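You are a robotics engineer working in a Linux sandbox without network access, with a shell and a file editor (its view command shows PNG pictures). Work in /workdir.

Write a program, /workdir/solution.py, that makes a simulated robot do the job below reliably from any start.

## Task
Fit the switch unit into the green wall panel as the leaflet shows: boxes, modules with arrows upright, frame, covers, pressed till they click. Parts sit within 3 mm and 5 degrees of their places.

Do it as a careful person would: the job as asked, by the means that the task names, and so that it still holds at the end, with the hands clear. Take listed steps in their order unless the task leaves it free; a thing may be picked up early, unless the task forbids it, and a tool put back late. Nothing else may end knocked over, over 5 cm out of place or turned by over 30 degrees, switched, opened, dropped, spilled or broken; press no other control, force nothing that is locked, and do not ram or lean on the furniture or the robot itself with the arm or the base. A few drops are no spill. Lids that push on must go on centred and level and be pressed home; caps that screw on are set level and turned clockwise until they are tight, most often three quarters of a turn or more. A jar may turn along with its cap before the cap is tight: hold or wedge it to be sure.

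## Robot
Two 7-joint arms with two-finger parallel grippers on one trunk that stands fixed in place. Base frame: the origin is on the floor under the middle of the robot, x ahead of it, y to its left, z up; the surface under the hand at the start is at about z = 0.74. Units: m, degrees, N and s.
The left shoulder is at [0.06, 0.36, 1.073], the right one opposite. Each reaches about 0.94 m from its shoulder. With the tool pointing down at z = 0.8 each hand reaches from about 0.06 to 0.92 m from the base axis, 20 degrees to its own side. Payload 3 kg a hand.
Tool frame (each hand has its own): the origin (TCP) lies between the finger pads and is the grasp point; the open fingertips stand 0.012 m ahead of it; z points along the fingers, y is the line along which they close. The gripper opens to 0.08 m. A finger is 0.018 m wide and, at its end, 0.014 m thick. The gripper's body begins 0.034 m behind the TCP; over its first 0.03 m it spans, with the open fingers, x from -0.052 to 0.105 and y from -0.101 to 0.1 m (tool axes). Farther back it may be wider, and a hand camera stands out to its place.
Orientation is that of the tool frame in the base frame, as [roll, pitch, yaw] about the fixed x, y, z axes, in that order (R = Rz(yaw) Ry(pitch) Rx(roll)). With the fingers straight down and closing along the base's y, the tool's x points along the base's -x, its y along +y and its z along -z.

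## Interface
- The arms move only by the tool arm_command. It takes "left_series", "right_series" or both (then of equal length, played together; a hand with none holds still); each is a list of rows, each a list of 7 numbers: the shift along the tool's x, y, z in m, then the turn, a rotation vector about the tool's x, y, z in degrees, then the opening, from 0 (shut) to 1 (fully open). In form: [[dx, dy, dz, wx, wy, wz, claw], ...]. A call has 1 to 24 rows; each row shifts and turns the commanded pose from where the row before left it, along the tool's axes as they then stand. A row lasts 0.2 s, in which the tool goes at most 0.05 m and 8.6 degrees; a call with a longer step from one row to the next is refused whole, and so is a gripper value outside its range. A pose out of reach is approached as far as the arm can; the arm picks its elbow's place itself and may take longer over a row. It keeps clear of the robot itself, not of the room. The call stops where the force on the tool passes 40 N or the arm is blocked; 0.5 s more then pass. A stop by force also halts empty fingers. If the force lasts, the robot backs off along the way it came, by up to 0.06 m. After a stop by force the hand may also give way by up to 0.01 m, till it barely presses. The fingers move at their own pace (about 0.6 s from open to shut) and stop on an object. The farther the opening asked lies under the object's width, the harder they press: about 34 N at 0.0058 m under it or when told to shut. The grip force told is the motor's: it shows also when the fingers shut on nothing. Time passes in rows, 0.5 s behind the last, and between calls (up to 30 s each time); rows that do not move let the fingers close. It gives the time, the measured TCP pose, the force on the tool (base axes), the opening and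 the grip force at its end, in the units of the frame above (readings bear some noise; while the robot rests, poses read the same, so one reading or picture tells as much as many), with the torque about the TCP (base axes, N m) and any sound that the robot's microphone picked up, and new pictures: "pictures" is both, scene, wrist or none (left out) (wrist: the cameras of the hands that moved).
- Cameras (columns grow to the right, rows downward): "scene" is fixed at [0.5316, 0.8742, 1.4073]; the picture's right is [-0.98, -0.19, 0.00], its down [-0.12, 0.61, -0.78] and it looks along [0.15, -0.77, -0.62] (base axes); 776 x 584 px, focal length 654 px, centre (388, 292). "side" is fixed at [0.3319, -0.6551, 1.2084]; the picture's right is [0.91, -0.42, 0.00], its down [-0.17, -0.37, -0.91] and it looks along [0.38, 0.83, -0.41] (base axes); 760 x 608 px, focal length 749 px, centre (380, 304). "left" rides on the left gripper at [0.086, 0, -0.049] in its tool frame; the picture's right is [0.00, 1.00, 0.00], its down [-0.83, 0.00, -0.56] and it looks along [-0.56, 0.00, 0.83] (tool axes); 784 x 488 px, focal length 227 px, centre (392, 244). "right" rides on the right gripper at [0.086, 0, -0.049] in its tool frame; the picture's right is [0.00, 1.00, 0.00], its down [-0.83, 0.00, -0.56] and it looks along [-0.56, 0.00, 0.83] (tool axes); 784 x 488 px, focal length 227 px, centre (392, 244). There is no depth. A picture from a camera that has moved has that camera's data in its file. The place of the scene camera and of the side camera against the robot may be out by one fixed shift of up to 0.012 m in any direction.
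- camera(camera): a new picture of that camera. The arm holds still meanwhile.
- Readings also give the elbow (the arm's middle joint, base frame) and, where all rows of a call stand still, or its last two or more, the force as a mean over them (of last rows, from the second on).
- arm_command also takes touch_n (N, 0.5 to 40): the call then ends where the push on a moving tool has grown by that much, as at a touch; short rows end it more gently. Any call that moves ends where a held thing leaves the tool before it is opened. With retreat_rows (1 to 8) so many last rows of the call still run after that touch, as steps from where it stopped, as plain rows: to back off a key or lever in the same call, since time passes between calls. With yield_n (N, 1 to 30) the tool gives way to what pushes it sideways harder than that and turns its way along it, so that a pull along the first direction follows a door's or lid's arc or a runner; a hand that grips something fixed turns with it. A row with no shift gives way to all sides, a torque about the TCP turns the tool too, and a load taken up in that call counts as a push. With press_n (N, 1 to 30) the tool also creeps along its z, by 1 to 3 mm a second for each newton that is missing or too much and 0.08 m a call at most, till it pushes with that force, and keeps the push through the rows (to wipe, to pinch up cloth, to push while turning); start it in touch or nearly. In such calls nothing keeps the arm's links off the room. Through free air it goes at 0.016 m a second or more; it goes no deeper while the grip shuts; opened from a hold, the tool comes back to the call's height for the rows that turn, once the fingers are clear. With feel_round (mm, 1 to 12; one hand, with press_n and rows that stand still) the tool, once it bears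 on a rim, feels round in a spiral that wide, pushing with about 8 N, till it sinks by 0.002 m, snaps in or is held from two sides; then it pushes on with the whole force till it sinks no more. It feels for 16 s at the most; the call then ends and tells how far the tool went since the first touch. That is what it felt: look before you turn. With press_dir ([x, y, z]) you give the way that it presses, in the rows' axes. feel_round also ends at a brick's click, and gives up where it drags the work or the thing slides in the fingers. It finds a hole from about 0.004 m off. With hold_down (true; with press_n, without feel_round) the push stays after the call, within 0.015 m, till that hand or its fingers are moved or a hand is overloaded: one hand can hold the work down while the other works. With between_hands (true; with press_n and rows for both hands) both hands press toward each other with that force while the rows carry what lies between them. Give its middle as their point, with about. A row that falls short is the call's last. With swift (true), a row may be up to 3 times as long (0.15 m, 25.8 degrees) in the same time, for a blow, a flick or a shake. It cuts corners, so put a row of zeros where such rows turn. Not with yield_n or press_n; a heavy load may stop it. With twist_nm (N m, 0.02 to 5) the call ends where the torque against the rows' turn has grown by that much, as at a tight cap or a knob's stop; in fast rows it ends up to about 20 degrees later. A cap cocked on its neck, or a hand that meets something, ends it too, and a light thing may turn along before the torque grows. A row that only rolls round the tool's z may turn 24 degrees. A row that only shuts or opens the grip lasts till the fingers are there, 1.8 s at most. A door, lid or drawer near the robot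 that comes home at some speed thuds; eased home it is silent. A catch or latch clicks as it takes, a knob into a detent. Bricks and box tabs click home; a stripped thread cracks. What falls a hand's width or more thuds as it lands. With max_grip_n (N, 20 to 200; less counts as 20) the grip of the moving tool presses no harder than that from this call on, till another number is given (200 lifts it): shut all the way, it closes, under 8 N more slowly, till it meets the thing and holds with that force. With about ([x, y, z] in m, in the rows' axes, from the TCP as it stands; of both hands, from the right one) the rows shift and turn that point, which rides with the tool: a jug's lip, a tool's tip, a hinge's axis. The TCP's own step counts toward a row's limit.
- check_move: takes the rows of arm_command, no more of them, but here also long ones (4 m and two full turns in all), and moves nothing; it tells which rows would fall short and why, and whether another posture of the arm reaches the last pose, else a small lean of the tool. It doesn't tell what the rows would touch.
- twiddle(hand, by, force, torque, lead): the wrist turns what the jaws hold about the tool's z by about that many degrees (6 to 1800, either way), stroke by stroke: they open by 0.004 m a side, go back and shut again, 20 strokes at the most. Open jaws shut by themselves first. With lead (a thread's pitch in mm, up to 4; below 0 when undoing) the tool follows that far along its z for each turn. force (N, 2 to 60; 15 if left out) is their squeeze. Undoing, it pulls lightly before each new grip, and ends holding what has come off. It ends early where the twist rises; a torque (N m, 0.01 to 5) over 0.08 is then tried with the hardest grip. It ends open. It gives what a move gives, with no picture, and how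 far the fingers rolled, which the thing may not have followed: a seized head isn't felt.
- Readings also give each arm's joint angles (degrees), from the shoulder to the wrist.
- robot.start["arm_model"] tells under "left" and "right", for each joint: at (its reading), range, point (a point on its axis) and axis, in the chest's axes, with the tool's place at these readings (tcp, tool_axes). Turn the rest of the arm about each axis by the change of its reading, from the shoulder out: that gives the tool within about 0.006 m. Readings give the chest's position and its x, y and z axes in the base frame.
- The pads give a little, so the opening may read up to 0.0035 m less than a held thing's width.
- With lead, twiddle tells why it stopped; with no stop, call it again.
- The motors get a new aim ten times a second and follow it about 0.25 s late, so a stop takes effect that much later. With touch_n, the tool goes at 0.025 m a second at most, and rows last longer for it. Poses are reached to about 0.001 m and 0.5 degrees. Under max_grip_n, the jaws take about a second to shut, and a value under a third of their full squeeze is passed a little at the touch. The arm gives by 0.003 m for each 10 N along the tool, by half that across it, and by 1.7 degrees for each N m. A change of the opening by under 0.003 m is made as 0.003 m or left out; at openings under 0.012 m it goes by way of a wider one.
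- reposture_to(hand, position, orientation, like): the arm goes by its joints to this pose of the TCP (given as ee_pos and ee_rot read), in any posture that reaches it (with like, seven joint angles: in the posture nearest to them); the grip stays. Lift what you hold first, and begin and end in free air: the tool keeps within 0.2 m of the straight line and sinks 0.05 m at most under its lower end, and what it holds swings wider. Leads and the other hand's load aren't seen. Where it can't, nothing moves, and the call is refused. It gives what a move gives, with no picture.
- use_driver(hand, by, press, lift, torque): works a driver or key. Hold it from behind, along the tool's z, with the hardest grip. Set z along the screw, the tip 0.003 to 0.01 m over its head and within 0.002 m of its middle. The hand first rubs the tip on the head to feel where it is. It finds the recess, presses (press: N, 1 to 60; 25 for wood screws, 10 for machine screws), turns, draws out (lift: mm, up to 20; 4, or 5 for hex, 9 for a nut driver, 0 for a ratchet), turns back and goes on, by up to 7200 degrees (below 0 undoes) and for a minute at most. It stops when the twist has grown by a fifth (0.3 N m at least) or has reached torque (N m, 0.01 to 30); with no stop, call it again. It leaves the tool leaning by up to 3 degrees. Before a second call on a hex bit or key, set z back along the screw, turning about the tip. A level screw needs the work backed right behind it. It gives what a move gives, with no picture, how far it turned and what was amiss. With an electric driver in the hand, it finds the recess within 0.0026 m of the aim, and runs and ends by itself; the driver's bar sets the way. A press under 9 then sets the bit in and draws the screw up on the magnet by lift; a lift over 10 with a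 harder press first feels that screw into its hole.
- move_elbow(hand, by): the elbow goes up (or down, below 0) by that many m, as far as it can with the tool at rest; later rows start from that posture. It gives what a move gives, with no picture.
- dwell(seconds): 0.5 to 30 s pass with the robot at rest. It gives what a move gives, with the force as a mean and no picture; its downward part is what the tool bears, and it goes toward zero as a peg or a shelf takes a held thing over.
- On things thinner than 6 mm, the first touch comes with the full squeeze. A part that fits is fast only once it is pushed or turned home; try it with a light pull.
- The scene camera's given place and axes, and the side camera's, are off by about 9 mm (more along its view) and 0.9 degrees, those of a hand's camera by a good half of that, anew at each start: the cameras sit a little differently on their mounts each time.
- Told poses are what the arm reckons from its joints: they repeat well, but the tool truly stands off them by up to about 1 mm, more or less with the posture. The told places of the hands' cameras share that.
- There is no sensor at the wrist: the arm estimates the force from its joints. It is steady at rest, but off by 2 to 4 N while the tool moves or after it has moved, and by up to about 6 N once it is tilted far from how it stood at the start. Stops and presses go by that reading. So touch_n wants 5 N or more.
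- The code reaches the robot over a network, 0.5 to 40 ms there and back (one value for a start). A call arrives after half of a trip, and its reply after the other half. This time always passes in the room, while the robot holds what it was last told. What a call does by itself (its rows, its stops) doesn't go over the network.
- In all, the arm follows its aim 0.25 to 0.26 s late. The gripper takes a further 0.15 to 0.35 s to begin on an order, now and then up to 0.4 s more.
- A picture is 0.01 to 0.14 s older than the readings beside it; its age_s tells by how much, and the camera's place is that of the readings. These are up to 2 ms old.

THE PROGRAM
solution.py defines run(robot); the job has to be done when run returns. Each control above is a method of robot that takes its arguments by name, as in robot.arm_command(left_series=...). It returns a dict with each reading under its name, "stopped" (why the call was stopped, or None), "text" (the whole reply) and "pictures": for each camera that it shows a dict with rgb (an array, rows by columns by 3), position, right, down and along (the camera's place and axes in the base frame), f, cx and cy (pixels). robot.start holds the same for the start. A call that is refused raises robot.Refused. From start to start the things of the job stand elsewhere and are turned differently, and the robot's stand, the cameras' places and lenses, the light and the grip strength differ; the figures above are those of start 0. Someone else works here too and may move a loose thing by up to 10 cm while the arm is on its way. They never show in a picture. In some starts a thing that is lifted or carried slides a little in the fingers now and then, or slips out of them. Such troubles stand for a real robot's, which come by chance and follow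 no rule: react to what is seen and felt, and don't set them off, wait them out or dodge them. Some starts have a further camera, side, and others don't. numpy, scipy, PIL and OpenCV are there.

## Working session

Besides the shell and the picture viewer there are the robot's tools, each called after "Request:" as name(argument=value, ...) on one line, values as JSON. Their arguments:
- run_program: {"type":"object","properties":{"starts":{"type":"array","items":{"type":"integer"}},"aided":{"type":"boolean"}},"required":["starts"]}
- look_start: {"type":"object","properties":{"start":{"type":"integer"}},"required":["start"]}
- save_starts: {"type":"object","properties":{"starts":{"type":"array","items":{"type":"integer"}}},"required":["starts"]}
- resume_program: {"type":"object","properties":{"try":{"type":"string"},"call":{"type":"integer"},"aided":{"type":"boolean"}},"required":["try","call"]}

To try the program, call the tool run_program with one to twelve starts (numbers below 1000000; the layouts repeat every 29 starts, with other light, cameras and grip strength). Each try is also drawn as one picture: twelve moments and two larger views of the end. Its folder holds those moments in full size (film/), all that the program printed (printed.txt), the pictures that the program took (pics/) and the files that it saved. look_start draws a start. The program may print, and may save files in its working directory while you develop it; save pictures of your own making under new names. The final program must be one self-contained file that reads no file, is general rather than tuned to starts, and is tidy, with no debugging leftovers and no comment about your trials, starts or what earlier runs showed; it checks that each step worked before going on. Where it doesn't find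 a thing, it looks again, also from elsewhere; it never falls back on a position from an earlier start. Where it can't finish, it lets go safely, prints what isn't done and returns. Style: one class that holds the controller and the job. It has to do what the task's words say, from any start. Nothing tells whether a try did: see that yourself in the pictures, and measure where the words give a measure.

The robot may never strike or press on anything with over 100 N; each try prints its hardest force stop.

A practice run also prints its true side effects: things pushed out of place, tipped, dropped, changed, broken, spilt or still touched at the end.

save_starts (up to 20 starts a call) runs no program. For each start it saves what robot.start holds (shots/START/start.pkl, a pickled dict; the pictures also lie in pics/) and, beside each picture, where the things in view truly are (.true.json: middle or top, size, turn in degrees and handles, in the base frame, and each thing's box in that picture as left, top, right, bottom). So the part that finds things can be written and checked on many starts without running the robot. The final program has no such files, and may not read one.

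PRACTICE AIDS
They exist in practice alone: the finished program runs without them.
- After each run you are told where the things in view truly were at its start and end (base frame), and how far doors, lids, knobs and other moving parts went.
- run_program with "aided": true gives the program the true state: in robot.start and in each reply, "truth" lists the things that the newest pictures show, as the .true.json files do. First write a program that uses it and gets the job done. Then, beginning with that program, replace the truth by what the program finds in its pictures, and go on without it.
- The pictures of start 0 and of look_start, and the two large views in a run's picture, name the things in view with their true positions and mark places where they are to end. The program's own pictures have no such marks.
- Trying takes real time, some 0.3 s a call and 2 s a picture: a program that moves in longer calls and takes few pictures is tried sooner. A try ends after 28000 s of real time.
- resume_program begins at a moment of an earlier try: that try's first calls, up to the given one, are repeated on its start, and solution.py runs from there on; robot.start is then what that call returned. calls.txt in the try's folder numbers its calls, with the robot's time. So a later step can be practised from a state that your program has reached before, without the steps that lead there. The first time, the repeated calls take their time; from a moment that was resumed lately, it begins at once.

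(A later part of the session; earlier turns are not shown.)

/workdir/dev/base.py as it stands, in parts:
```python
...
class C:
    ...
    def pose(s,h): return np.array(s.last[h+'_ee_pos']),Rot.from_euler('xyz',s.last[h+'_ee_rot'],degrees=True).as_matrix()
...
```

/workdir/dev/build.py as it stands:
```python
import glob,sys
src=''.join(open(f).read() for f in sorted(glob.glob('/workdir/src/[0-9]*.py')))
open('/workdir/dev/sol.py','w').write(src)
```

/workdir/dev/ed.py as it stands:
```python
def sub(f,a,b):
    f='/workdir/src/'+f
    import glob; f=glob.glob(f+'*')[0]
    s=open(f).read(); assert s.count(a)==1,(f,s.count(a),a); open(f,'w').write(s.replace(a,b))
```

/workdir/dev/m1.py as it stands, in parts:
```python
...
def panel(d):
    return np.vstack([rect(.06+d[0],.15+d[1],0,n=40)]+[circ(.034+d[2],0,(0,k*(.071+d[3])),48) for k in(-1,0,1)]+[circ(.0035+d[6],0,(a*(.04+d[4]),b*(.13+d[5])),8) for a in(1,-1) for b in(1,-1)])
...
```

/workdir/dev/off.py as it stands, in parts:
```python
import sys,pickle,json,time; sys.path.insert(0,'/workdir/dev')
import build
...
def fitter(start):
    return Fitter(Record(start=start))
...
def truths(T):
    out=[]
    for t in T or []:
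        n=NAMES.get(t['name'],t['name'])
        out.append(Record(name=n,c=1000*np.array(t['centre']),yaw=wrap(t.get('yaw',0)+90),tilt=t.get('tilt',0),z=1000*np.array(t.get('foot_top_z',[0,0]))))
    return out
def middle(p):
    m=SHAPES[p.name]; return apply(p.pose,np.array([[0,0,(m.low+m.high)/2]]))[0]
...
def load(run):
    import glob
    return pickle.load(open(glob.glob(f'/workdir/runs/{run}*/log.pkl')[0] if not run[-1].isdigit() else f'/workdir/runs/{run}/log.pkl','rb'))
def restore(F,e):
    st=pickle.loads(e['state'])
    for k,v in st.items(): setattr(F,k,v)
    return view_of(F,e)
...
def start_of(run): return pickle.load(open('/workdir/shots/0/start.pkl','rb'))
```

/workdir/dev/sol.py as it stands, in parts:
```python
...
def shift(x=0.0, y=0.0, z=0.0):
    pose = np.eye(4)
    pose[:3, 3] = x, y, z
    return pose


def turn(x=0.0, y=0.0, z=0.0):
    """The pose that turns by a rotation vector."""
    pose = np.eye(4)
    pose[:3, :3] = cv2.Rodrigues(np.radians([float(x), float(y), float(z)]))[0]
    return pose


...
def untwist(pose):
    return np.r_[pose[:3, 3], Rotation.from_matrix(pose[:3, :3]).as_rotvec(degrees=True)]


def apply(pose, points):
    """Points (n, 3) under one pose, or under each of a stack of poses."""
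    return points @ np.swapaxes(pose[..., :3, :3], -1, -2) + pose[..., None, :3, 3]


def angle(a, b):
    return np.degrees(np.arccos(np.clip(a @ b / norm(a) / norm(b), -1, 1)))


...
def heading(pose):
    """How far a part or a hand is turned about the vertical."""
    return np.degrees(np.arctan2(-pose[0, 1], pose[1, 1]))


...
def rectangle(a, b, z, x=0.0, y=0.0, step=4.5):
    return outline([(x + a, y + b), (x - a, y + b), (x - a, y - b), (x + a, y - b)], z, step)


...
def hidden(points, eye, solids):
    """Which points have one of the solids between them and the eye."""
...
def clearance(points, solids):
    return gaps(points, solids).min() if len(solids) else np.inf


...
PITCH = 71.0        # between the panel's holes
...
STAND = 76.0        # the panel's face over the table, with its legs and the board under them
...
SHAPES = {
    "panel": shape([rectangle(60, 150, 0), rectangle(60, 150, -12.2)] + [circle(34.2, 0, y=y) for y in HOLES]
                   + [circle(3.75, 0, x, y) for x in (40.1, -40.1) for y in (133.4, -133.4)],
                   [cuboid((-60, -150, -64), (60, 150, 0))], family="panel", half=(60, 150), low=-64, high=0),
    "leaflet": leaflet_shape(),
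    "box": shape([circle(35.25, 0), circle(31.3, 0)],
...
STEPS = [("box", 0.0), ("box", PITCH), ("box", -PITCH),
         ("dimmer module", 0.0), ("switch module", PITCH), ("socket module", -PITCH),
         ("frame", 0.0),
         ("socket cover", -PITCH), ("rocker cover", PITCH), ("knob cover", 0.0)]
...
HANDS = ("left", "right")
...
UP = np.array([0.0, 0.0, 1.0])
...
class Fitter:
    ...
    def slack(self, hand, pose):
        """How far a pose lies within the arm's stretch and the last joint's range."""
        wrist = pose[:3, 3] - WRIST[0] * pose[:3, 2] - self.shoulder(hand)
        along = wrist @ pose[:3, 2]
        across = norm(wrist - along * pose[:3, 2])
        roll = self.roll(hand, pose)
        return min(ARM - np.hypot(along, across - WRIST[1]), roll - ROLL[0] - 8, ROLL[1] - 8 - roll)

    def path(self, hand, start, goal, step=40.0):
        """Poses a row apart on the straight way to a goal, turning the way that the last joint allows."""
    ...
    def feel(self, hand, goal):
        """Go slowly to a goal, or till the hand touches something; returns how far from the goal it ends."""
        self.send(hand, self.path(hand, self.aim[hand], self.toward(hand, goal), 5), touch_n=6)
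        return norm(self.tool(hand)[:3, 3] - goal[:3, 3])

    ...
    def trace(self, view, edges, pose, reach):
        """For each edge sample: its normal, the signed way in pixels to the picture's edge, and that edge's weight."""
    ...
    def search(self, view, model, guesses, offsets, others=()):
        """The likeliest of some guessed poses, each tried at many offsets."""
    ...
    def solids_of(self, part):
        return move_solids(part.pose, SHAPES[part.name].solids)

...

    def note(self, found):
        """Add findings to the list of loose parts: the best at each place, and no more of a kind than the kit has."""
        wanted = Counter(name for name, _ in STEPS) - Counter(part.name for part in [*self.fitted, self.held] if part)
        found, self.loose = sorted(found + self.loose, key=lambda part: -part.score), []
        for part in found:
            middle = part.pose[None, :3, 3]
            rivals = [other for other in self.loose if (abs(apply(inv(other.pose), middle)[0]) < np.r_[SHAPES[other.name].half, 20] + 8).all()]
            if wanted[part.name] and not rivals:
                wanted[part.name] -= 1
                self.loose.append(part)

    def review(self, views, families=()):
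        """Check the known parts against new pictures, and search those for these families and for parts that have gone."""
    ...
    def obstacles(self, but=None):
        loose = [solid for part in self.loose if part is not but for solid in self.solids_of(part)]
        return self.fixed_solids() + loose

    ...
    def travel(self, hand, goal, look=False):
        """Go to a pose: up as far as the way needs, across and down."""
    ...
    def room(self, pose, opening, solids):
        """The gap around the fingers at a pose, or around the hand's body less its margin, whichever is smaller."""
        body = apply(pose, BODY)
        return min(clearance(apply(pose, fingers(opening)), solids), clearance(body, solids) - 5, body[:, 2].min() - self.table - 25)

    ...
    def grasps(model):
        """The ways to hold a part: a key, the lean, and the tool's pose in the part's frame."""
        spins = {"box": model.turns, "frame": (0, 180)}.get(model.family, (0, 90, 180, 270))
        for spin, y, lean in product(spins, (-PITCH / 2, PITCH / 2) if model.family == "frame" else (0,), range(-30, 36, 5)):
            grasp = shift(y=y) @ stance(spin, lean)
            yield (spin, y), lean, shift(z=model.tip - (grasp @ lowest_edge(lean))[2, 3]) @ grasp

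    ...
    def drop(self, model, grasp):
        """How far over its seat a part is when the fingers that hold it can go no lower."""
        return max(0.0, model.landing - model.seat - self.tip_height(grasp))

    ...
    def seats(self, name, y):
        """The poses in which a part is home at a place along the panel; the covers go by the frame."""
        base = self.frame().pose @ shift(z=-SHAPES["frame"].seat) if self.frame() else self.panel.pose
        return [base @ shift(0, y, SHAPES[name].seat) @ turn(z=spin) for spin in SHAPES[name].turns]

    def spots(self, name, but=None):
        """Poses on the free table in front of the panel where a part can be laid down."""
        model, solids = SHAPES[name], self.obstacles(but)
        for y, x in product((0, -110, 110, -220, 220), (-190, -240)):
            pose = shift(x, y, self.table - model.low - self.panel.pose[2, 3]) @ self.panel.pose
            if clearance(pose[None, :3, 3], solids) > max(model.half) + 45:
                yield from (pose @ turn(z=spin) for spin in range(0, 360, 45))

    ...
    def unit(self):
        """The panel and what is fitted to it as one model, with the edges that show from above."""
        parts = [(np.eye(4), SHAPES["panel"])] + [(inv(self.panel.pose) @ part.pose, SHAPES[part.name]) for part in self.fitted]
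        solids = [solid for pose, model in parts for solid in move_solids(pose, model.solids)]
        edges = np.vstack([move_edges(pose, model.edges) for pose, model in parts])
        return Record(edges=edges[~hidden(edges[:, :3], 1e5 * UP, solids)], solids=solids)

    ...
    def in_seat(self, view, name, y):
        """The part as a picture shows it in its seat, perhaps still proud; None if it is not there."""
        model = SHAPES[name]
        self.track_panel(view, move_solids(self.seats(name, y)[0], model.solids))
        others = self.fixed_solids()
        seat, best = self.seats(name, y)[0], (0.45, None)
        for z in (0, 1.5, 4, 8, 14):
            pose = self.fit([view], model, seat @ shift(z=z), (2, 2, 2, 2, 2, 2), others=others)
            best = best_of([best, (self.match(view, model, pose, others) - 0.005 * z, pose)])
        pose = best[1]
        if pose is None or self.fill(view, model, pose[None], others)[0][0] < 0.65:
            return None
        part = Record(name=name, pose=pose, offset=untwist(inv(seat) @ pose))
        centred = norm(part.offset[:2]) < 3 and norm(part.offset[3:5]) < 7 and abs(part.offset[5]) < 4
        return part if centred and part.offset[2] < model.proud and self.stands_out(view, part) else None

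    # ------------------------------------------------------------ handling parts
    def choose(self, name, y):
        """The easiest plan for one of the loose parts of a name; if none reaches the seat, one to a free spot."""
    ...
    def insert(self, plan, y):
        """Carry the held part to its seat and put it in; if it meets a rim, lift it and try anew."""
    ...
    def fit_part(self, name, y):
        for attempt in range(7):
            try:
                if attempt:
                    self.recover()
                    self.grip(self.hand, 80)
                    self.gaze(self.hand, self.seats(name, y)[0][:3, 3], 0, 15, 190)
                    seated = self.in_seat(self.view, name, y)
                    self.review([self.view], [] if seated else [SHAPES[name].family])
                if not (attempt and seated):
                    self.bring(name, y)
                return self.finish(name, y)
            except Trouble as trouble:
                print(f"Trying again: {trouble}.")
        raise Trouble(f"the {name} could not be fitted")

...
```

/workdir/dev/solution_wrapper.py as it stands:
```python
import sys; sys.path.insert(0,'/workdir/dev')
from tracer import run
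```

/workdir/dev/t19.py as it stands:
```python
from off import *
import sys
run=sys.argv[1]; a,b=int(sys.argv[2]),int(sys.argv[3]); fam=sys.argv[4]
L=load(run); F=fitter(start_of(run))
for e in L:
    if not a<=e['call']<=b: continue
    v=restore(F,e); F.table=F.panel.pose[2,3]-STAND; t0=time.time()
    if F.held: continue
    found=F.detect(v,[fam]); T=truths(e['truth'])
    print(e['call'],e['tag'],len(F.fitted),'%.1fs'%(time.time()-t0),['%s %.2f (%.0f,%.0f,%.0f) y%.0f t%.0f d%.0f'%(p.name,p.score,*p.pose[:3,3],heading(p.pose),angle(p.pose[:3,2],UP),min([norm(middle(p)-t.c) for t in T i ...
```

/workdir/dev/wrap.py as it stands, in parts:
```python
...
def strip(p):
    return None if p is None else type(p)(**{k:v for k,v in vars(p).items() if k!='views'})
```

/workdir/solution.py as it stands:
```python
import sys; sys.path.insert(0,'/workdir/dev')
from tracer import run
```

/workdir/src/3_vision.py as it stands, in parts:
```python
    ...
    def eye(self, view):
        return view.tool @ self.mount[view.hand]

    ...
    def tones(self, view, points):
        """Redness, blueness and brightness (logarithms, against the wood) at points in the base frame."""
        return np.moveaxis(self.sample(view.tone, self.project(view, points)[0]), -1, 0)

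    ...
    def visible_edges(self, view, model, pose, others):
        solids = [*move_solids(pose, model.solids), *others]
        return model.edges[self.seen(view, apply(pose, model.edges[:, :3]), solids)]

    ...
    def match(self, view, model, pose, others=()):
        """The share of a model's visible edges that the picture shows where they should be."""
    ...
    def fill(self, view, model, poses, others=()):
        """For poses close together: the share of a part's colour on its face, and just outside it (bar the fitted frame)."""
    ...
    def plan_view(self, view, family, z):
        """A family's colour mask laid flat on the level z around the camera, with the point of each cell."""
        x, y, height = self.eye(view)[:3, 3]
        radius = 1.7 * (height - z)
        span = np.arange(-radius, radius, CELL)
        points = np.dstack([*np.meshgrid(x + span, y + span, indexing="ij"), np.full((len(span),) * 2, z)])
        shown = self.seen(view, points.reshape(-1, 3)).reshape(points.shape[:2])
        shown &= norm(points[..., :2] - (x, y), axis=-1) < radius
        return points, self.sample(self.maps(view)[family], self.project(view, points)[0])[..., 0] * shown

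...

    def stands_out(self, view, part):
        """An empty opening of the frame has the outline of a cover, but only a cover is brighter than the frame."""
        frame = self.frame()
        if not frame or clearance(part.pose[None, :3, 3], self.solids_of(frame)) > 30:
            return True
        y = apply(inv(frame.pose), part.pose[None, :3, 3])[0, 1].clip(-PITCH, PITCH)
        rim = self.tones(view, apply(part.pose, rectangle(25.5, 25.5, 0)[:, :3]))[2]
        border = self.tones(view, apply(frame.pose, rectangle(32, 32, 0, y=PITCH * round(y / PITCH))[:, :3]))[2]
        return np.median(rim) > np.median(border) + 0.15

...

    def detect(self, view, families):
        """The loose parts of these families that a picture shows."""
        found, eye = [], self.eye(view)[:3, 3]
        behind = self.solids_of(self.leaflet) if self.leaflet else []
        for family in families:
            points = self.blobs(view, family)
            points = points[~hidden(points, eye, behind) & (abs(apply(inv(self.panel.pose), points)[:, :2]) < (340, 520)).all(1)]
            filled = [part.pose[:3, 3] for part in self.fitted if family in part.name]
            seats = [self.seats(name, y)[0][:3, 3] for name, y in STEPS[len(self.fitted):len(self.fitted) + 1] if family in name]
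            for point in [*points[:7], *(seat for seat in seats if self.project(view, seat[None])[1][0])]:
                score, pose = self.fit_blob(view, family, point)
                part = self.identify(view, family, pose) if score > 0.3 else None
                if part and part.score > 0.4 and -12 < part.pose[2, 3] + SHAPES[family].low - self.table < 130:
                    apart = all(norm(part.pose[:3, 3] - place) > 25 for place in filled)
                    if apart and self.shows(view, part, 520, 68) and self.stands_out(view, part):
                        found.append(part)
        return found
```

```bash
cd /workdir && cat > /tmp/e6.py <<'EOF'
import sys,re; sys.path.insert(0,'/workdir/dev')
from ed import sub
s=open('/workdir/src/3_vision.py').read()
a=s.index('    def stands_out('); b=s.index('    def detect(')
s=s[:a]+'''    def genuine(self, view, part):
        """Tell a part on the unit from a likeness: it hides the edges under it, and a cover is brighter than the frame."""
        edges = self.visible_edges(view, self.unit(), self.panel.pose, ())
        edges = edges[hidden(apply(self.panel.pose, edges[:, :3]), self.eye(view)[:3, 3], self.solids_of(part))]
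        if len(edges) > 15 and self.match(view, Record(edges=edges, solids=[]), self.panel.pose) > 0.55:
            return False
        frame = self.frame()
        if not frame or clearance(part.pose[None, :3, 3], self.solids_of(frame)) > 30:
            return True
        y = apply(inv(frame.pose), part.pose[None, :3, 3])[0, 1].clip(-PITCH, PITCH)
        rim = self.tones(view, apply(part.pose, rectangle(25.5, 25.5, 0)[:, :3]))[2]
        border = self.tones(view, apply(frame.pose, rectangle(32, 32, 0, y=PITCH * round(y / PITCH))[:, :3]))[2]
        return np.median(rim) > np.median(border) + 0.15

'''+s[b:]
open('/workdir/src/3_vision.py','w').write(s)
sub('3','self.stands_out(view, part)','self.genuine(view, part)')
sub('3','radius = 1.7 * (height - z)','radius = 1.7 * max(height - z, 30)')
sub('6','''        pose = best[1]
        if pose is None or self.fill(view, model, pose[None], others)[0][0] < 0.65:
            return None
        part = Record(name=name, pose=pose, offset=untwist(inv(seat) @ pose))
        centred = norm(part.offset[:2]) < 3 and norm(part.offset[3:5]) < 7 and abs(part.offset[5]) < 4
        return part if centred and part.offset[2] < model.proud and self.stands_out(view, part) else None
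''','''        part = Record(name=name, pose=best[1], score=best[0])
        if part.pose is None or self.fill(view, model, part.pose[None], others)[0][0] < 0.65 or not self.genuine(view, part):
            return None
        part.offset = untwist(inv(seat) @ part.pose)
        if norm(part.offset[:2]) < 3 and part.offset[2] < model.proud and norm(part.offset[3:5]) < 7 and abs(part.offset[5]) < 4:
            return part
        self.note([part])
        return None
''')
sub('6','''"""The part as a picture shows it in its seat, perhaps still proud; None if it is not there."""''',
'''"""The part as a picture shows it in its seat, perhaps still proud; None if it is not there or lies askew."""''')
sub('7','''                    self.review([self.view], [] if seated else [SHAPES[name].family])
''','''                    known = sum(part.name == name and part.score > 0.42 for part in self.loose) + bool(seated)
                    self.review([self.view], [SHAPES[name].family] * (known < self.wanted()[name]))
''')
sub('4','''    def note(self, found):''','''    def wanted(self):
        """How many parts of each name still lie about."""
        return Counter(name for name, _ in STEPS) - Counter(part.name for part in [*self.fitted, self.held] if part)

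    def note(self, found):''')
sub('4','''        wanted = Counter(name for name, _ in STEPS) - Counter(part.name for part in [*self.fitted, self.held] if part)
        found, self.loose = sorted(found + self.loose, key=lambda part: -part.score), []
''','''        found, wanted, self.loose = sorted(found + self.loose, key=lambda part: -part.score), self.wanted(), []
''')
EOF
python3 /tmp/e6.py; cd dev; cat > t21.py <<'EOF'
from off import *
import sys
for run in sys.argv[1:]:
  L=load(run); F=fitter(start_of(run)); out=[]
  for i,e in enumerate(L):
    if e['tag'] not in('release','press',''): continue
    v=restore(F,e); F.table=F.panel.pose[2,3]-STAND if F.panel else 0
    if F.held or not F.panel or len(F.fitted)>9: continue
    name,y=STEPS[len(F.fitted)]; T=truths(e['truth'])
    seat=Record(name=name,pose=F.seats(name,y)[0]); real=any(t.name==name and norm(middle(seat)-t.c)<9 for t in T)
    try: p=F.in_seat(v,name,y)
    except Trouble: out.append('%d panel?'%e['call']); continue
    if bool(p)!=real: out.append('%d %s real=%s got=%s loose=%s'%(e['call'],name,real,p and p.offset,[q.name for q in F.loose if norm(q.pose[:3,3]-seat.pose[:3,3])<30]))
    else: out.append('.')
  print(run,' '.join(out))
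EOF
python3 t21.py 012_start18 012_start27 012_start3 011_start2 011_start7 011_start12 011_start26 012_start21 012_start6 012_start16;  python3 t19.py 012_start18 165 260 cover
```

```text
012_start18 . . . . . . . . . . . . . . . . . . 254 knob cover real=False got=[ 2.08 -1.74  2.6   0.38  2.73 -0.08] loose=[] . 340 knob cover real=False got=[-0.11 -1.77  2.55 -0.14 -1.96  0.03] loose=[] .
012_start27 . . . . . . . . . . 195 panel? . 209 socket cover real=True got=None loose=['socket cover'] . . . . . .
012_start3 . . . . . . . . . . . . 203 rocker cover real=True got=None loose=['rocker cover'] 217 rocker cover real=True got=None loose=['rocker cover'] 229 rocker cover real=True got=None loose=['rocker cover'] . . .
011_start2 . . . . . . . . . . . . 211 panel? 213 panel? . . . .
011_start7 . . . . . . . . . 167 panel? . . . 230 panel? . . . .
011_start12 . . . . . . . . . . . . . . 215 knob cover real=True got=None loose=['knob cover'] .
011_start26 . . . . . . . . . . . . . . . .
012_start21 . . . . . . . . . . . . . . . .
012_start6 . . . . . . . 114 switch module real=True got=None loose=[] 150 switch module real=True got=None loose=[] 186 switch module real=True got=None loose=[] 222 switch module real=True got=None loose=[] 258 switch module real=True got=None loose=[] 294 switch module real=True got=None loose=[]
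012_start16 . . . . . . . . . . . . . . . .
170  6 5.9s ['knob cover 0.64 (708,-323,765) y-3 t1 d4', 'rocker cover 0.67 (736,305,766) y-129 t0 d4', 'knob cover 0.48 (589,58,852) y-0 t10 d409']
171 survey 6 3.8s ['knob cover 0.65 (708,-324,762) y-3 t1 d4']
173 survey 6 3.1s ['knob cover 0.75 (706,-325,764) y-3 t1 d1']
175 fetch 6 0.5s []
185 release 6 9.1s []
188 fetch 7 2.0s ['socket cover 0.81 (795,218,765) y106 t0 d2', 'rocker cover 0.75 (740,305,765) y-129 t0 d1']
198 release 7 8.9s ['socket cover 0.51 (602,-69,836) y-3 t14 d2', 'knob cover 0.53 (613,-80,830) y-1 t4 d269', 'knob cover 0.65 (606,-50,851) y-0 t19 d304', 'knob cover 0.65 (598,-50,851) y-0 t19 d307', 'socket cover 0.84 (601,-71,836) y-1 t0 d2']
207 press 7 14.9s ['knob cover 0.48 (611,-70,836) y0 t4 d281', 'socket cover 0.40 (612,-50,851) y83 t21 d28', 'knob cover 0.55 (597,-50,851) y-0 t20 d307', 'socket cover 0.86 (602,-71,835) y-1 t0 d1']
209 fetch 8 0.9s ['rocker cover 0.55 (738,303,765) y-130 t2 d3']
218  8 8.1s ['rocker cover 0.70 (692,215,762) y-93 t1 d3', 'knob cover 0.56 (704,-326,764) y-3 t1 d3']
220 fetch 8 0.9s ['rocker cover 0.81 (689,214,764) y-92 t1 d0']
230 release 8 10.8s ['rocker cover 0.56 (600,73,836) y0 t4 d3', 'knob cover 0.45 (579,67,850) y-4 t17 d420', 'rocker cover 0.76 (601,71,835) y1 t1 d1']
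237 press 8 11.7s ['rocker cover 0.70 (601,71,834) y1 t2 d1', 'rocker cover 0.70 (601,71,834) y1 t2 d1']
240 fetch 9 2.1s ['knob cover 0.69 (705,-324,765) y-3 t1 d1']
250 release 9 11.6s ['knob cover 0.64 (607,-4,837) y1 t4 d1']
254  9 8.6s ['knob cover 0.71 (617,-12,837) y-1 t21 d2']
256 fetch 9 1.2s []
258 survey 9 7.5s ['knob cover 0.48 (633,-28,836) y1 t4 d1']
260 survey 9 6.1s []
```

```bash
cd /workdir; grep -h "seat .* cover" runs/011_*/trace.txt runs/012_*/trace.txt | cut -c1-100 | awk '{print $4,$6,$7,$8,$9,$10,$11,$12}' | tr -d "'(,)" | column -c 200; cd dev; cat > t22.py <<'EOF'
from off import *
import sys
L=load('012_start16'); F=fitter(start_of(0)); e=L[-1]; v=restore(F,e); F.table=F.panel.pose[2,3]-STAND
for p in F.loose: print(p.name,p.pose[:3,3],p.pose[:3,2],heading(p.pose),angle(p.pose[:3,2],UP))
print(F.panel.pose[:3,3],F.leaflet.pose[:3,3],heading(F.leaflet.pose))
p=[p for p in F.loose if p.name=='socket cover'][0]; m=SHAPES[p.name]; solids=F.obstacles(but=p)
rows=[]
for hand,(key,lean,grasp),skew in product(HANDS,F.grasps(m),(0,7,-7,14,-14,20,-20)):
    take=shift(z=.2*abs(skew))@grasp@turn(x=skew); pick=p.pose@take; hover=p.pose@shift(z=m.high-m.tip+22)@take
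    sl=[F.slack(hand,q) for q in (pick,hover,shift(z=70)@pick)]
    rows.append((min(sl),hand,key[0],lean,skew,np.round(sl),round(F.room(pick,62,solids),1)))
for r in sorted(rows,key=lambda r:-r[0]):
    if r[-1]>-8 and r[0]>-15: print(r[1:])
EOF
python3 t22.py | head -40
```

```text
knob cover [ 769.32 -186.62  764.87] [ 0.01 -0.01  1.  ] 73.62616301520553 0.9283985718178903
rocker cover [729.71 465.55 764.28] [-0.01 -0.01  1.  ] -0.25706086023210734 0.5626423417736868
socket cover [863.07 332.7  760.8 ] [0.31 0.   0.95] 92.46440266265148 18.202203707328295
[649.76 150.39 816.34] [978.48 205.05 740.91] 0.24745205726652192
('left', 270, -30, 7, array([31., 25., 40.]), np.float64(12.2))
('left', 270, -30, 0, array([31., 25., 40.]), np.float64(13.4))
('left', 270, -30, 14, array([31., 25., 40.]), np.float64(7.8))
('left', 270, -30, 20, array([29., 23., 38.]), np.float64(-2.1))
('left', 270, -30, -7, array([28., 22., 37.]), np.float64(11.6))
('left', 270, -30, -14, array([24., 18., 33.]), np.float64(5.7))
('left', 270, -30, -20, array([19., 13., 28.]), np.float64(-4.2))
('left', 270, -25, 7, array([17., 10., 25.]), np.float64(21.7))
('left', 270, -25, 14, array([17., 10., 24.]), np.float64(10.5))
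('left', 270, -25, 0, array([16., 10., 24.]), np.float64(23.0))
('left', 270, -25, 20, array([15.,  9., 23.]), np.float64(0.4))
('left', 270, -25, -7, array([14.,  7., 21.]), np.float64(19.9))
('left', 270, -25, -14, array([10.,  3., 17.]), np.float64(8.3))
('left', 270, -25, -20, array([ 5., -2., 13.]), np.float64(-1.7))
('left', 270, -20, 7, array([ 1., -6.,  8.]), np.float64(24.6))
('left', 270, -20, 14, array([ 1., -6.,  8.]), np.float64(13.0))
('left', 270, -20, 0, array([ 0., -7.,  7.]), np.float64(24.2))
('left', 270, -20, 20, array([ 0., -7.,  7.]), np.float64(2.9))
('left', 270, -20, -7, array([ -2., -10.,   4.]), np.float64(21.7))
('left', 270, -20, -14, array([ -6., -13.,   1.]), np.float64(10.9))bash: column: command not found
```

Request:
look_start(start=16)

```text
time: 0.0
left_ee_pos: [0.4849, 0.3281, 1.0883]
left_ee_rot: [180.0, 0.0, 180.0]
left_force: [0.0, 0.0, 0.0]
left_moment: [0.0, 0.0, 0.0]
left_opening: 0.0799
left_grip_force: 0.0
left_joint angles: [-1.1, -22.0, 5.0, 139.0, 2.1, 62.9, 2.6]
left_elbow: [0.0181, 0.3521, 1.3969]
right_ee_pos: [0.5486, -0.1982, 1.0643]
right_ee_rot: [180.0, 0.0, 179.9]
right_force: [0.0, 0.0, 0.0]
right_moment: [0.0, 0.0, 0.0]
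right_opening: 0.0799
right_grip_force: 0.0
right_joint angles: [13.1, -5.2, 5.2, 125.6, 0.6, 59.5, 18.0]
right_elbow: [0.1101, -0.341, 1.395]
chest position: [0.0, 0.0001, 1.0729]
chest axes: [[1.0, 0.0, 0.0], [0.0, 1.0, 0.0], [0.0, 0.0, 1.0]]
pictures: runs/014_start16/pics/000_scene.png, runs/014_start16/pics/000_right.png, runs/014_start16/pics/000_left.png, runs/014_start16/pics/000_side.png
```

```bash
cd /workdir && cat > /tmp/e7.py <<'EOF'
import sys,re; sys.path.insert(0,'/workdir/dev')
from ed import sub
sub('5','''    def plans(self, part, seats):
        """The ways to pick a part up and bring it to one of the seats, easiest first.
''','''    def laying(self, model, spot, grasp):
        """The tool's pose that lays a part on the table; a strong lean is eased to keep the hand's body off it."""
        pose = spot @ grasp
        lean = np.degrees(np.arcsin(pose[2, 0]))
        pose = pose @ turn(y=np.clip(lean, -12, 25) - lean)
        foot = apply(pose @ inv(grasp), rectangle(*model.half, model.low, step=30)[:, :3])
        return shift(z=self.table - foot[:, 2].min()) @ pose

    def plans(self, part, seats, aside=False):
        """The ways to pick a part up and bring it to one of the seats (or spots aside), easiest first.
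''')
sub('5','''                place = seat @ shift(z=self.drop(model, grasp) + 2) @ grasp
''','''                place = self.laying(model, seat, grasp) if aside else seat @ shift(z=self.drop(model, grasp) + 2) @ grasp
''')
sub('6','''self.plans(part, spots)]''','''self.plans(part, spots[:24], aside=True)]''')
sub('6','''        hand, part = self.hand, self.held
        self.travel(hand, spot @ shift(z=45) @ part.grasp)
        self.feel(hand, spot @ shift(z=-6) @ part.grasp)
''','''        hand, part = self.hand, self.held
        pose = self.laying(SHAPES[part.name], spot, part.grasp)
        self.travel(hand, shift(z=45) @ pose)
        self.feel(hand, shift(z=-2) @ pose)
''')
EOF
python3 /tmp/e7.py; cd dev; cat > t22.py <<'EOF'
from off import *
L=load('012_start16'); F=fitter(start_of(0)); e=L[-1]; v=restore(F,e); F.table=F.panel.pose[2,3]-STAND
for p in F.loose: p.score=.8
t0=time.time(); r=F.choose('socket cover',-PITCH); print(time.time()-t0,r.hand,r.key,r.cost,r.spot[:3,3],r.place)
EOF
python3 t22.py; python3 t10.py 2>&1 | tail -32 | cut -c1-220
```

```text
3.3287618160247803 left (270, 0) 33.939869241754295 [459.76  40.39 752.34] [[ -0.69   0.71   0.15 459.76]
 [  0.69   0.71  -0.15  40.41]
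 [ -0.21  -0.    -0.98 767.3 ]
 [  0.     0.     0.     1.  ]]
0 [650 150] - l210/ 0c 0 l210/ 0c 0 l270/ 0c 0 r90 /10c15 l180/ 0c 6 l270/ 0c 6 l180/ 0c 0 l180/10c14 l180/ 0c 2 r270/ 0c 1 2s
1 [550   0] L l210/ 0c 0 l210/ 0c 0 l240/ 0c 0 r0  / 0c 0 r0  / 0c 3 r90 / 0c 0 l180/ 0c 0 l180/ 0c 0 l180/ 0c 2 r0  / 0c 0 2s
2 [600   0] - l30 / 0c 0 l270/ 0c 0 l210/ 0c 0 r90 / 0c 2 r0  / 0c 2 r90 / 0c 0 r180/ 0c 0 l180/10c13 l270/ 0c 1 r180/ 0c 1 2s
3 [650   0] - l330/ 0c 0 l270/ 0c 0 l270/ 0c 0 r180/ 0c 3 r90 / 0c 3 l180/ 5c11 l180/10c15 STAGE 0   l180/ 0c 3 r180/ 0c 1 4s
4 [600   0] - l120/ 0c 0 l270/ 0c 0 l270/ 0c 0 r90 / 0c 2 r0  / 0c 3 r90 / 0c 0 r180/ 0c 0 l180/10c13 l0  /15c18 r270/ 0c 0 2s
5 [550 -50] L l30 / 0c 0 r210/ 0c 0 l270/ 0c 0 r180/ 0c 1 r90 / 0c 1 l0  /35c70 r180/10c13 l270/ 5c12 l0  / 0c 1 r0  / 0c 0 3s
6 [650 150] - l180/ 0c 0 l210/ 0c 0 l30 / 0c 0 l270/ 5c11 l180/ 0c 3 r0  /15c37 l180/ 0c 0 l90 /20c64 l270/ 0c 0 r90 / 0c 1 2s
7 [650  50] - l30 / 0c 0 l270/ 0c 0 l240/ 0c 0 r90 / 5c 9 r90 / 0c 2 r180/ 0c 3 l180/ 5c 7 l180/15c20 l0  / 0c 2 r270/ 0c 0 2s
8 [600   0] - l210/ 0c 0 l150/ 0c 0 l270/ 0c 0 r90 / 0c 3 r0  / 0c 8 r0  / 0c11 l180/ 0c 0 l180/10c13 l0  / 0c 1 r90 / 0c 0 2s
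9 [650  50] - l270/ 0c 0 l270/ 0c 0 l270/ 0c 0 r90 / 0c 2 r0  / 0c 1 r180/ 0c 0 l180/ 5c 7 l90 / 0c 6 l0  / 0c 2 r180/ 0c 0 1s
10 [600 150] - l90 / 0c 0 l270/ 0c 0 l270/ 0c 0 r90 / 5c13 l270/ 0c 3 r0  / 0c 0 l180/ 0c 0 l180/10c14 l0  / 0c 2 r180/ 0c 1 1s
11 [650 100] - l0  / 0c 0 l270/ 0c 0 l270/ 0c 0 r90 / 0c 2 r180/ 5c 9 r180/ 0c 5 l180/ 0c 0 l180/10c13 l270/25c50 r180/ 0c 0 1s
12 [600 150] - l90 / 0c 0 l270/ 0c 0 l210/ 0c 0 r180/ 0c 1 l180/ 0c 1 r0  / 0c 9 l180/ 0c 0 l180/10c14 l270/ 0c 1 r180/ 0c 1 1s
13 [600   0] - l270/ 0c 0 l60 / 0c 0 l270/ 0c 0 r90 / 0c 1 r0  / 0c 0 r0  / 0c 2 l180/ 0c 0 l180/10c13 l180/ 0c 0 r180/ 0c 0 2s
14 [600 150] - l240/ 0c 0 l270/ 0c 0 l270/ 0c 0 r90 / 0c 2 l180/ 0c 9 r90 / 0c 0 l180/ 0c 0 l0  / 5c 9 l180/ 0c 3 r0  / 0c 0 1s
15 [650   0] - l270/ 0c 0 l270/ 0c 0 l210/ 0c 0 r0  / 0c 1 r0  / 0c10 l0  / 0c 3 l180/10c15 l270/ 5c14 l0  / 0c 0 r90 / 0c 1 2s
16 [650 150] - l0  / 0c 0 l150/ 0c 0 l180/ 0c 0 r0  / 0c 3 l0  / 0c 6 r90 / 0c 0 l180/ 0c 0 STAGE 0   l0  / 0c 0 r180/ 0c 0 4s
17 [550  50] - l270/ 0c 0 l300/ 0c 0 l270/ 0c 0 r90 / 5c 8 r90 / 0c 1 l270/ 0c 2 l180/ 0c 0 l180/10c14 STAGE 59   r270/ 0c 0 3s
18 [600   0] - l330/ 0c 0 l270/ 0c 0 l270/ 0c 0 r180/30c35 r90 / 0c 2 r180/ 0c 2 l180/ 0c 0 l270/ 0c 2 l0  / 0c 3 r270/ 0c 1 2s
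19 [550 100] - l60 / 0c 0 l270/ 0c 0 l270/ 0c 0 l270/ 0c 6 l0  / 0c 1 r90 / 0c 0 l180/ 0c 0 l180/10c14 l0  / 5c13 r0  / 0c 1 2s
20 [600 100] - l0  / 0c 0 l270/ 0c 0 l270/ 0c 0 r90 / 5c 9 r0  / 0c 1 r90 / 0c 7 l180/ 0c 0 l180/ 5c 7 l270/15c20 r270/ 0c 1 2s
21 [700   0] - l30 / 0c 0 l270/ 0c 0 l270/ 0c 0 r0  / 0c12 r0  / 0c 1 r90 / 0c10 r180/20c40 l180/10c16 l180/ 0c 2 r270/10c19 2s
22 [650  50] - l120/ 0c 0 l60 / 0c 0 l270/ 0c 0 r180/ 0c 7 r180/ 0c 3 r90 / 0c 0 l180/ 5c 7 l90 / 0c 2 l180/ 0c 2 r270/ 0c 0 2s
23 [550  50] - l210/ 0c 0 l270/ 0c 0 l270/ 0c 0 r0  / 0c 1 r90 / 0c 2 l270/15c25 l180/ 0c 0 l180/10c14 l270/ 0c 1 r90 / 0c 0 2s
24 [550 100] - l60 / 0c 0 l270/ 0c 0 l150/ 0c 0 l270/ 0c 2 l0  / 0c 0 r90 / 0c 0 l180/ 0c 0 l180/30c45 l180/ 0c 3 r180/ 0c 0 2s
25 [650 150] - l0  / 0c 0 l210/ 0c 0 l270/ 0c 0 r180/ 5c21 l0  / 0c 3 l0  / 0c 2 l180/ 0c 0 l180/ 5c19 l0  /30c39 r270/ 0c 0 2s
26 [600  50] - l210/ 0c 0 l270/ 0c 0 l240/ 0c 0 r90 / 0c 2 r0  / 0c 1 r90 / 0c 0 l180/ 0c 0 l90 / 0c 2 l0  / 0c 3 r270/ 0c 0 2s
27 [650  50] - l270/ 0c 0 l270/ 0c 0 l270/ 0c 6 r180/ 0c 0 l270/ 0c 9 r180/ 0c 8 l180/ 5c 7 l0  /30c83 l270/ 0c 2 r270/ 0c 1 2s
28 [600   0] - l90 / 0c 0 l270/ 0c 0 l210/ 0c 0 r90 / 0c 0 r0  / 0c 1 r0  / 0c 2 r180/ 0c 0 STAGE 0   l180/ 0c 1 r270/ 0c 1 7s
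```

View /workdir/runs/014_start16/pics/000_scene.png

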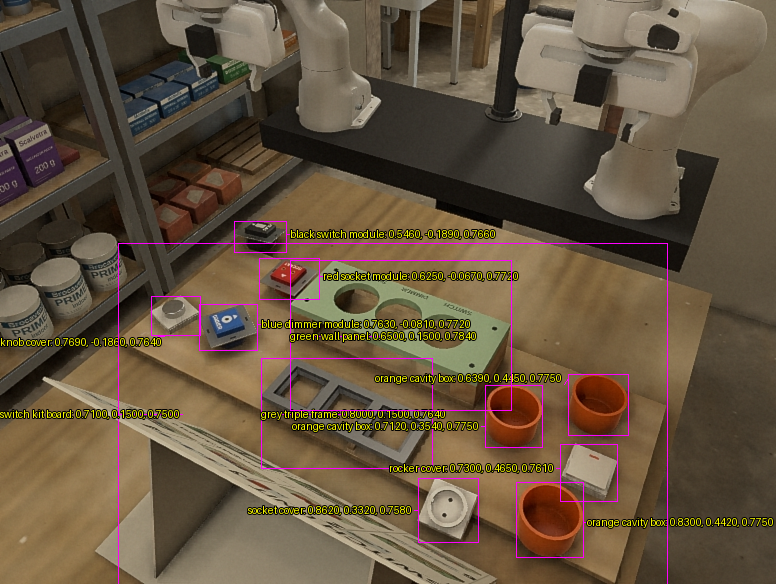

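```bash
cd /workdir; sed -i 's/F.plans(\(\w*\),\s*spots)/F.plans(\1,spots[:24],aside=True)/' dev/t10.py; grep -n "spots" dev/t10.py | cut -c1-250; python3 dev/build.py; cp dev/solution_wrapper.py solution.py
```

```text
27:            p=best[0][1]; out.append('STAGE %d  '%len(F.plans(p,list(F.spots(name,p)))))
```

Request:
run_program(starts=[16,3,6,27,28,17], aided=true)

```text
start 16: the program ran to its end; ended at 477 s after 278 calls; force stops 0; side effects: none; picture: runs/015_start16/film.png
truly, at the start (base frame, m): grey triple frame middle [0.8, 0.15, 0.764], turned -90.0 degrees; orange cavity box middle [0.639, 0.445, 0.775], turned -94.0 degrees; orange cavity box middle [0.83, 0.442, 0.775], turned 171.0 degrees; orange cavity box middle [0.712, 0.354, 0.775], turned -4.0 degrees; black switch module middle [0.546, -0.189, 0.766], turned -165.0 degrees; rocker cover middle [0.73, 0.465, 0.761], turned -90.0 degrees; blue dimmer module middle [0.763, -0.081, 0.772], turned 56.0 degrees; knob cover middle [0.769, -0.186, 0.764], turned 164.0 degrees; red socket module middle [0.625, -0.067, 0.772], turned -90.0 degrees; socket cover middle [0.862, 0.332, 0.758], turned 3.0 degrees; green wall panel middle [0.65, 0.15, 0.784], turned -90.0 degrees; switch kit board middle [0.71, 0.15, 0.75], turned -90.0 degrees
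truly, at the end (base frame, m): grey triple frame middle [0.651, 0.149, 0.824], turned -90.0 degrees; orange cavity box middle [0.65, 0.221, 0.794], turned -126.0 degrees; orange cavity box middle [0.65, 0.079, 0.794], turned 137.0 degrees; orange cavity box middle [0.65, 0.15, 0.794], turned -36.0 degrees; black switch module middle [0.65, 0.221, 0.811], turned -90.0 degrees; rocker cover middle [0.65, 0.221, 0.83], turned -91.0 degrees; blue dimmer module middle [0.65, 0.15, 0.811], turned -90.0 degrees; knob cover middle [0.65, 0.15, 0.834], turned 180.0 degrees; red socket module middle [0.65, 0.079, 0.811], turned -90.0 degrees; socket cover middle [0.65, 0.079, 0.831], turned -90.0 degrees

start 3: the program ran to its end; ended at 499 s after 288 calls; force stops 0; side effects: none; picture: runs/015_start3/film.png
truly, at the start (base frame, m): grey triple frame middle [0.8, 0.0, 0.764], turned -90.0 degrees; orange cavity box middle [0.625, 0.217, 0.775], turned -90.0 degrees; orange cavity box middle [0.625, 0.32, 0.775], turned -90.0 degrees; orange cavity box middle [0.73, 0.217, 0.775], turned -90.0 degrees; black switch module middle [0.579, -0.35, 0.772], turned 107.0 degrees; rocker cover middle [0.718, 0.33, 0.761], turned 88.0 degrees; blue dimmer module middle [0.803, -0.212, 0.772], turned 88.0 degrees; knob cover middle [0.788, -0.317, 0.764], turned -164.0 degrees; red socket module middle [0.532, -0.145, 0.76], turned 81.0 degrees; socket cover middle [0.867, 0.193, 0.757], turned 175.0 degrees; green wall panel middle [0.65, 0.0, 0.784], turned -90.0 degrees; switch kit board middle [0.71, 0.0, 0.75], turned -90.0 degrees
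truly, at the end (base frame, m): grey triple frame middle [0.652, 0.001, 0.824], turned -90.0 degrees; orange cavity box middle [0.652, 0.071, 0.794], turned -96.0 degrees; orange cavity box middle [0.652, 0.0, 0.794], turned -122.0 degrees; orange cavity box middle [0.652, -0.071, 0.794], turned -115.0 degrees; black switch module middle [0.652, 0.071, 0.811], turned -90.0 degrees; rocker cover middle [0.652, 0.071, 0.83], turned -90.0 degrees; blue dimmer module middle [0.652, 0.0, 0.811], turned -90.0 degrees; knob cover middle [0.652, 0.0, 0.834], turned 180.0 degrees; red socket module middle [0.652, -0.071, 0.811], turned -90.0 degrees; socket cover middle [0.652, -0.071, 0.831], turned -90.0 degrees

start 6: the program ran to its end; ended at 588 s after 311 calls; force stops 0; side effects: none; picture: runs/015_start6/film.png
truly, at the start (base frame, m): grey triple frame middle [0.8, 0.15, 0.764], turned -90.0 degrees; orange cavity box middle [0.834, 0.417, 0.775], turned 93.0 degrees; orange cavity box middle [0.621, 0.4, 0.775], turned 29.0 degrees; orange cavity box middle [0.73, 0.367, 0.775], turned -90.0 degrees; black switch module middle [0.527, -0.121, 0.76], turned 50.0 degrees; rocker cover middle [0.73, 0.465, 0.761], turned -90.0 degrees; blue dimmer module middle [0.767, -0.01, 0.772], turned 180.0 degrees; knob cover middle [0.637, -0.183, 0.764], turned -147.0 degrees; red socket module middle [0.532, 0.216, 0.76], turned 72.0 degrees; socket cover middle [0.863, 0.312, 0.758], turned 170.0 degrees; green wall panel middle [0.65, 0.15, 0.784], turned -90.0 degrees
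truly, at the end (base frame, m): grey triple frame middle [0.651, 0.15, 0.824], turned -90.0 degrees; orange cavity box middle [0.651, 0.221, 0.794], turned 91.0 degrees; orange cavity box middle [0.652, 0.079, 0.794], turned 2.0 degrees; orange cavity box middle [0.651, 0.15, 0.794], turned -116.0 degrees; black switch module middle [0.651, 0.221, 0.811], turned -90.0 degrees; rocker cover middle [0.651, 0.221, 0.83], turned -90.0 degrees; blue dimmer module middle [0.651, 0.15, 0.811], turned -90.0 degrees; knob cover middle [0.651, 0.15, 0.834], turned -90.0 degrees; red socket module middle [0.652, 0.079, 0.811], turned -90.0 degrees; socket cover middle [0.652, 0.079, 0.831], turned -90.0 degrees

start 27: the program ran to its end; ended at 556 s after 318 calls; force stops 0; side effects: none; picture: runs/015_start27/film.png
truly, at the start (base frame, m): grey triple frame middle [0.8, 0.05, 0.764], turned -90.0 degrees; orange cavity box middle [0.603, 0.319, 0.775], turned -76.0 degrees; orange cavity box middle [0.847, 0.363, 0.775], turned -84.0 degrees; orange cavity box middle [0.73, 0.267, 0.775], turned -90.0 degrees; black switch module middle [0.555, -0.284, 0.767], turned 137.0 degrees; rocker cover middle [0.753, 0.37, 0.761], turned -170.0 degrees; blue dimmer module middle [0.747, -0.167, 0.772], turned -120.0 degrees; knob cover middle [0.802, -0.287, 0.764], turned 23.0 degrees; red socket module middle [0.557, -0.166, 0.768], turned -81.0 degrees; socket cover middle [0.857, 0.237, 0.76], turned -136.0 degrees; green wall panel middle [0.65, 0.05, 0.784], turned -90.0 degrees; switch kit board middle [0.71, 0.05, 0.75], turned -90.0 degrees
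truly, at the end (base frame, m): grey triple frame middle [0.651, 0.049, 0.824], turned -90.0 degrees; orange cavity box middle [0.652, 0.121, 0.794], turned -109.0 degrees; orange cavity box middle [0.652, -0.021, 0.794], turned -119.0 degrees; orange cavity box middle [0.652, 0.05, 0.794], turned -117.0 degrees; black switch module middle [0.652, 0.121, 0.811], turned -90.0 degrees; rocker cover middle [0.652, 0.121, 0.83], turned -91.0 degrees; blue dimmer module middle [0.652, 0.05, 0.811], turned -90.0 degrees; knob cover middle [0.652, 0.05, 0.834], turned 90.0 degrees; red socket module middle [0.652, -0.021, 0.811], turned -90.0 degrees; socket cover middle [0.652, -0.021, 0.831], turned -90.0 degrees
Trying again: the panel is not where it was.

start 28: the program ran to its end; ended at 552 s after 295 calls; force stops 0; side effects: none; picture: runs/015_start28/film.png
truly, at the start (base frame, m): grey triple frame middle [0.75, 0.0, 0.764], turned -90.0 degrees; orange cavity box middle [0.575, 0.217, 0.775], turned -90.0 degrees; orange cavity box middle [0.779, 0.291, 0.775], turned 29.0 degrees; orange cavity box middle [0.68, 0.217, 0.775], turned -90.0 degrees; black switch module middle [0.575, -0.32, 0.772], turned -90.0 degrees; rocker cover middle [0.619, 0.309, 0.761], turned -1.0 degrees; blue dimmer module middle [0.68, -0.217, 0.772], turned -90.0 degrees; knob cover middle [0.676, -0.364, 0.764], turned 16.0 degrees; red socket module middle [0.482, -0.302, 0.76], turned 12.0 degrees; socket cover middle [0.806, 0.19, 0.76], turned 30.0 degrees; green wall panel middle [0.6, 0.0, 0.784], turned -90.0 degrees; switch kit board middle [0.66, 0.0, 0.75], turned -90.0 degrees
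truly, at the end (base frame, m): grey triple frame middle [0.6, 0.0, 0.824], turned -90.0 degrees; orange cavity box middle [0.6, 0.071, 0.794], turned -96.0 degrees; orange cavity box middle [0.6, 0.0, 0.794], turned -5.0 degrees; orange cavity box middle [0.6, -0.071, 0.794], turned -123.0 degrees; black switch module middle [0.6, 0.071, 0.811], turned -91.0 degrees; rocker cover middle [0.6, 0.071, 0.83], turned -89.0 degrees; blue dimmer module middle [0.6, 0.0, 0.811], turned -90.0 degrees; knob cover middle [0.6, 0.0, 0.834], turned 89.0 degrees; red socket module middle [0.6, -0.071, 0.811], turned -90.0 degrees; socket cover middle [0.6, -0.071, 0.831], turned 89.0 degrees

start 17: the program ran to its end; ended at 508 s after 295 calls; force stops 0; side effects: none; picture: runs/015_start17/film.png
truly, at the start (base frame, m): grey triple frame middle [0.7, 0.05, 0.764], turned -90.0 degrees; orange cavity box middle [0.525, 0.267, 0.775], turned -90.0 degrees; orange cavity box middle [0.586, 0.369, 0.775], turned -105.0 degrees; orange cavity box middle [0.63, 0.267, 0.775], turned -90.0 degrees; black switch module middle [0.525, -0.27, 0.772], turned -90.0 degrees; rocker cover middle [0.784, 0.312, 0.755], turned 131.0 degrees; blue dimmer module middle [0.718, -0.127, 0.772], turned 159.0 degrees; knob cover middle [0.627, -0.31, 0.764], turned 39.0 degrees; red socket module middle [0.43, -0.213, 0.76], turned 172.0 degrees; socket cover middle [0.715, 0.22, 0.761], turned -90.0 degrees; green wall panel middle [0.55, 0.05, 0.784], turned -90.0 degrees; switch kit board middle [0.61, 0.05, 0.75], turned -90.0 degrees
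truly, at the end (base frame, m): grey triple frame middle [0.551, 0.049, 0.824], turned -90.0 degrees; orange cavity box middle [0.551, -0.022, 0.794], turned -115.0 degrees; orange cavity box middle [0.551, 0.12, 0.794], turned -130.0 degrees; orange cavity box middle [0.551, 0.049, 0.794], turned -116.0 degrees; black switch module middle [0.551, 0.12, 0.811], turned -90.0 degrees; rocker cover middle [0.551, 0.12, 0.83], turned -89.0 degrees; blue dimmer module middle [0.551, 0.049, 0.811], turned -90.0 degrees; knob cover middle [0.551, 0.049, 0.834], turned 89.0 degrees; red socket module middle [0.551, -0.022, 0.811], turned -90.0 degrees; socket cover middle [0.551, -0.022, 0.831], turned -90.0 degrees
```

```bash
cd /workdir; cat > dev/summ.py <<'EOF'
import sys,re,glob
for pat in sys.argv[1:]:
  for f in sorted(glob.glob(f'/workdir/runs/{pat}/trace.txt')):
    print('==',f.split('/')[-2]); cur=None; rows=[]
    for l in open(f):
        m=re.search(r'PLAN (\w+(?: (?:module|cover))?) \S+ (\w+) .*lean (\d+) cost (\d+).*?(spot)?$',l.strip())
        if m: cur=[f'{m[1][:6]+m[1][-7:][:2].strip() if " " in m[1] else m[1]} {m[2][0]}{m[3]}{"S" if m[5] else ""}']; rows.append(cur); continue
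        if cur is None: continue
        if 'confirm False' in l: cur.append('cf!')
        elif ' held m' in l:
            v=re.findall(r'm(\d\.\d+)',l)
            if min(map(float,v))<0.5: cur.append('m%s/%s'%tuple(v))
            else: cur.append('h')
        elif 'feel miss' in l: cur.append('f'+l.split('feel miss ')[1].split()[0])
        elif 'push' in l: cur.append('P'+l.split('push ')[1].split()[0])
        elif ' seat ' in l:
            v=re.findall(r'-?\d+\.\d+',l.split('seat ')[1]); cur.append('s(%s)'%(' '.join('%.1f'%float(x) for x in v[:3]) if v else None))
        elif not l.startswith(('[','  ')): cur.append('<<'+l.strip()[:60]+'>>')
        elif 'pop' in l or 'thud' in l or 'passed' in l: cur.append('!'+l.strip()[-50:])
    for r in rows:
        s=' '.join(r)
        if '-a' in sys.argv or 'cover' in r[0] or r[0][6:7]=='c' or '<<' in s or '!' in s or 'm0' in s or s.count(' h')>5: print('  ',s[:330])
EOF
python3 dev/summ.py '015_*'; cp dev/sol.py solution.py
```

```text
== 015_start16
   rockerr l0 cf!
== 015_start17
   rockerr l0 f0.8 h h f0.8 h f4.5 h h f0.9 h f4.0 h h f0.9 h f0.7 s(0.6 -0.1 0.4) f12.2 P1 s(0.6 -0.2 -1.0)
== 015_start27
   sockett l25 f0.9 h h f0.6 h f5.7 h h h h f0.7 <<Trying again: the panel is not where it was.>> f1.4 s(None)
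   sockett l0 cf!
   rockerr l0 f0.3 h h h h f1.0 h h h f0.3 s(0.1 0.4 0.1) f11.8 P1 s(0.2 0.6 -1.1)
   knob cb r0 f0.8 h h f0.3 h f3.9 h h f1.0 h f1.5 s(0.2 0.6 1.6) f13.8 P1 s(0.3 0.0 0.5)
== 015_start28
   knob cb r0 f1.1 h h f1.3 h f3.2 h h f0.5 h f0.7 s(0.2 -0.2 1.4) f12.9 P1 s(-0.2 -0.8 0.7)
== 015_start3
   knob cb r0 f0.3 h h f0.9 h f2.9 h h f1.1 h f0.5 s(-0.0 0.1 1.8) f13.5 P1 s(-0.1 -0.3 0.6)
== 015_start6
   knob cb r0 f0.5 h h f1.0 h f3.2 h h f0.4 h f3.2 h h f0.3 h f0.6 s(0.7 -0.5 1.7) f13.1 P1 s(0.6 0.0 0.3)
```

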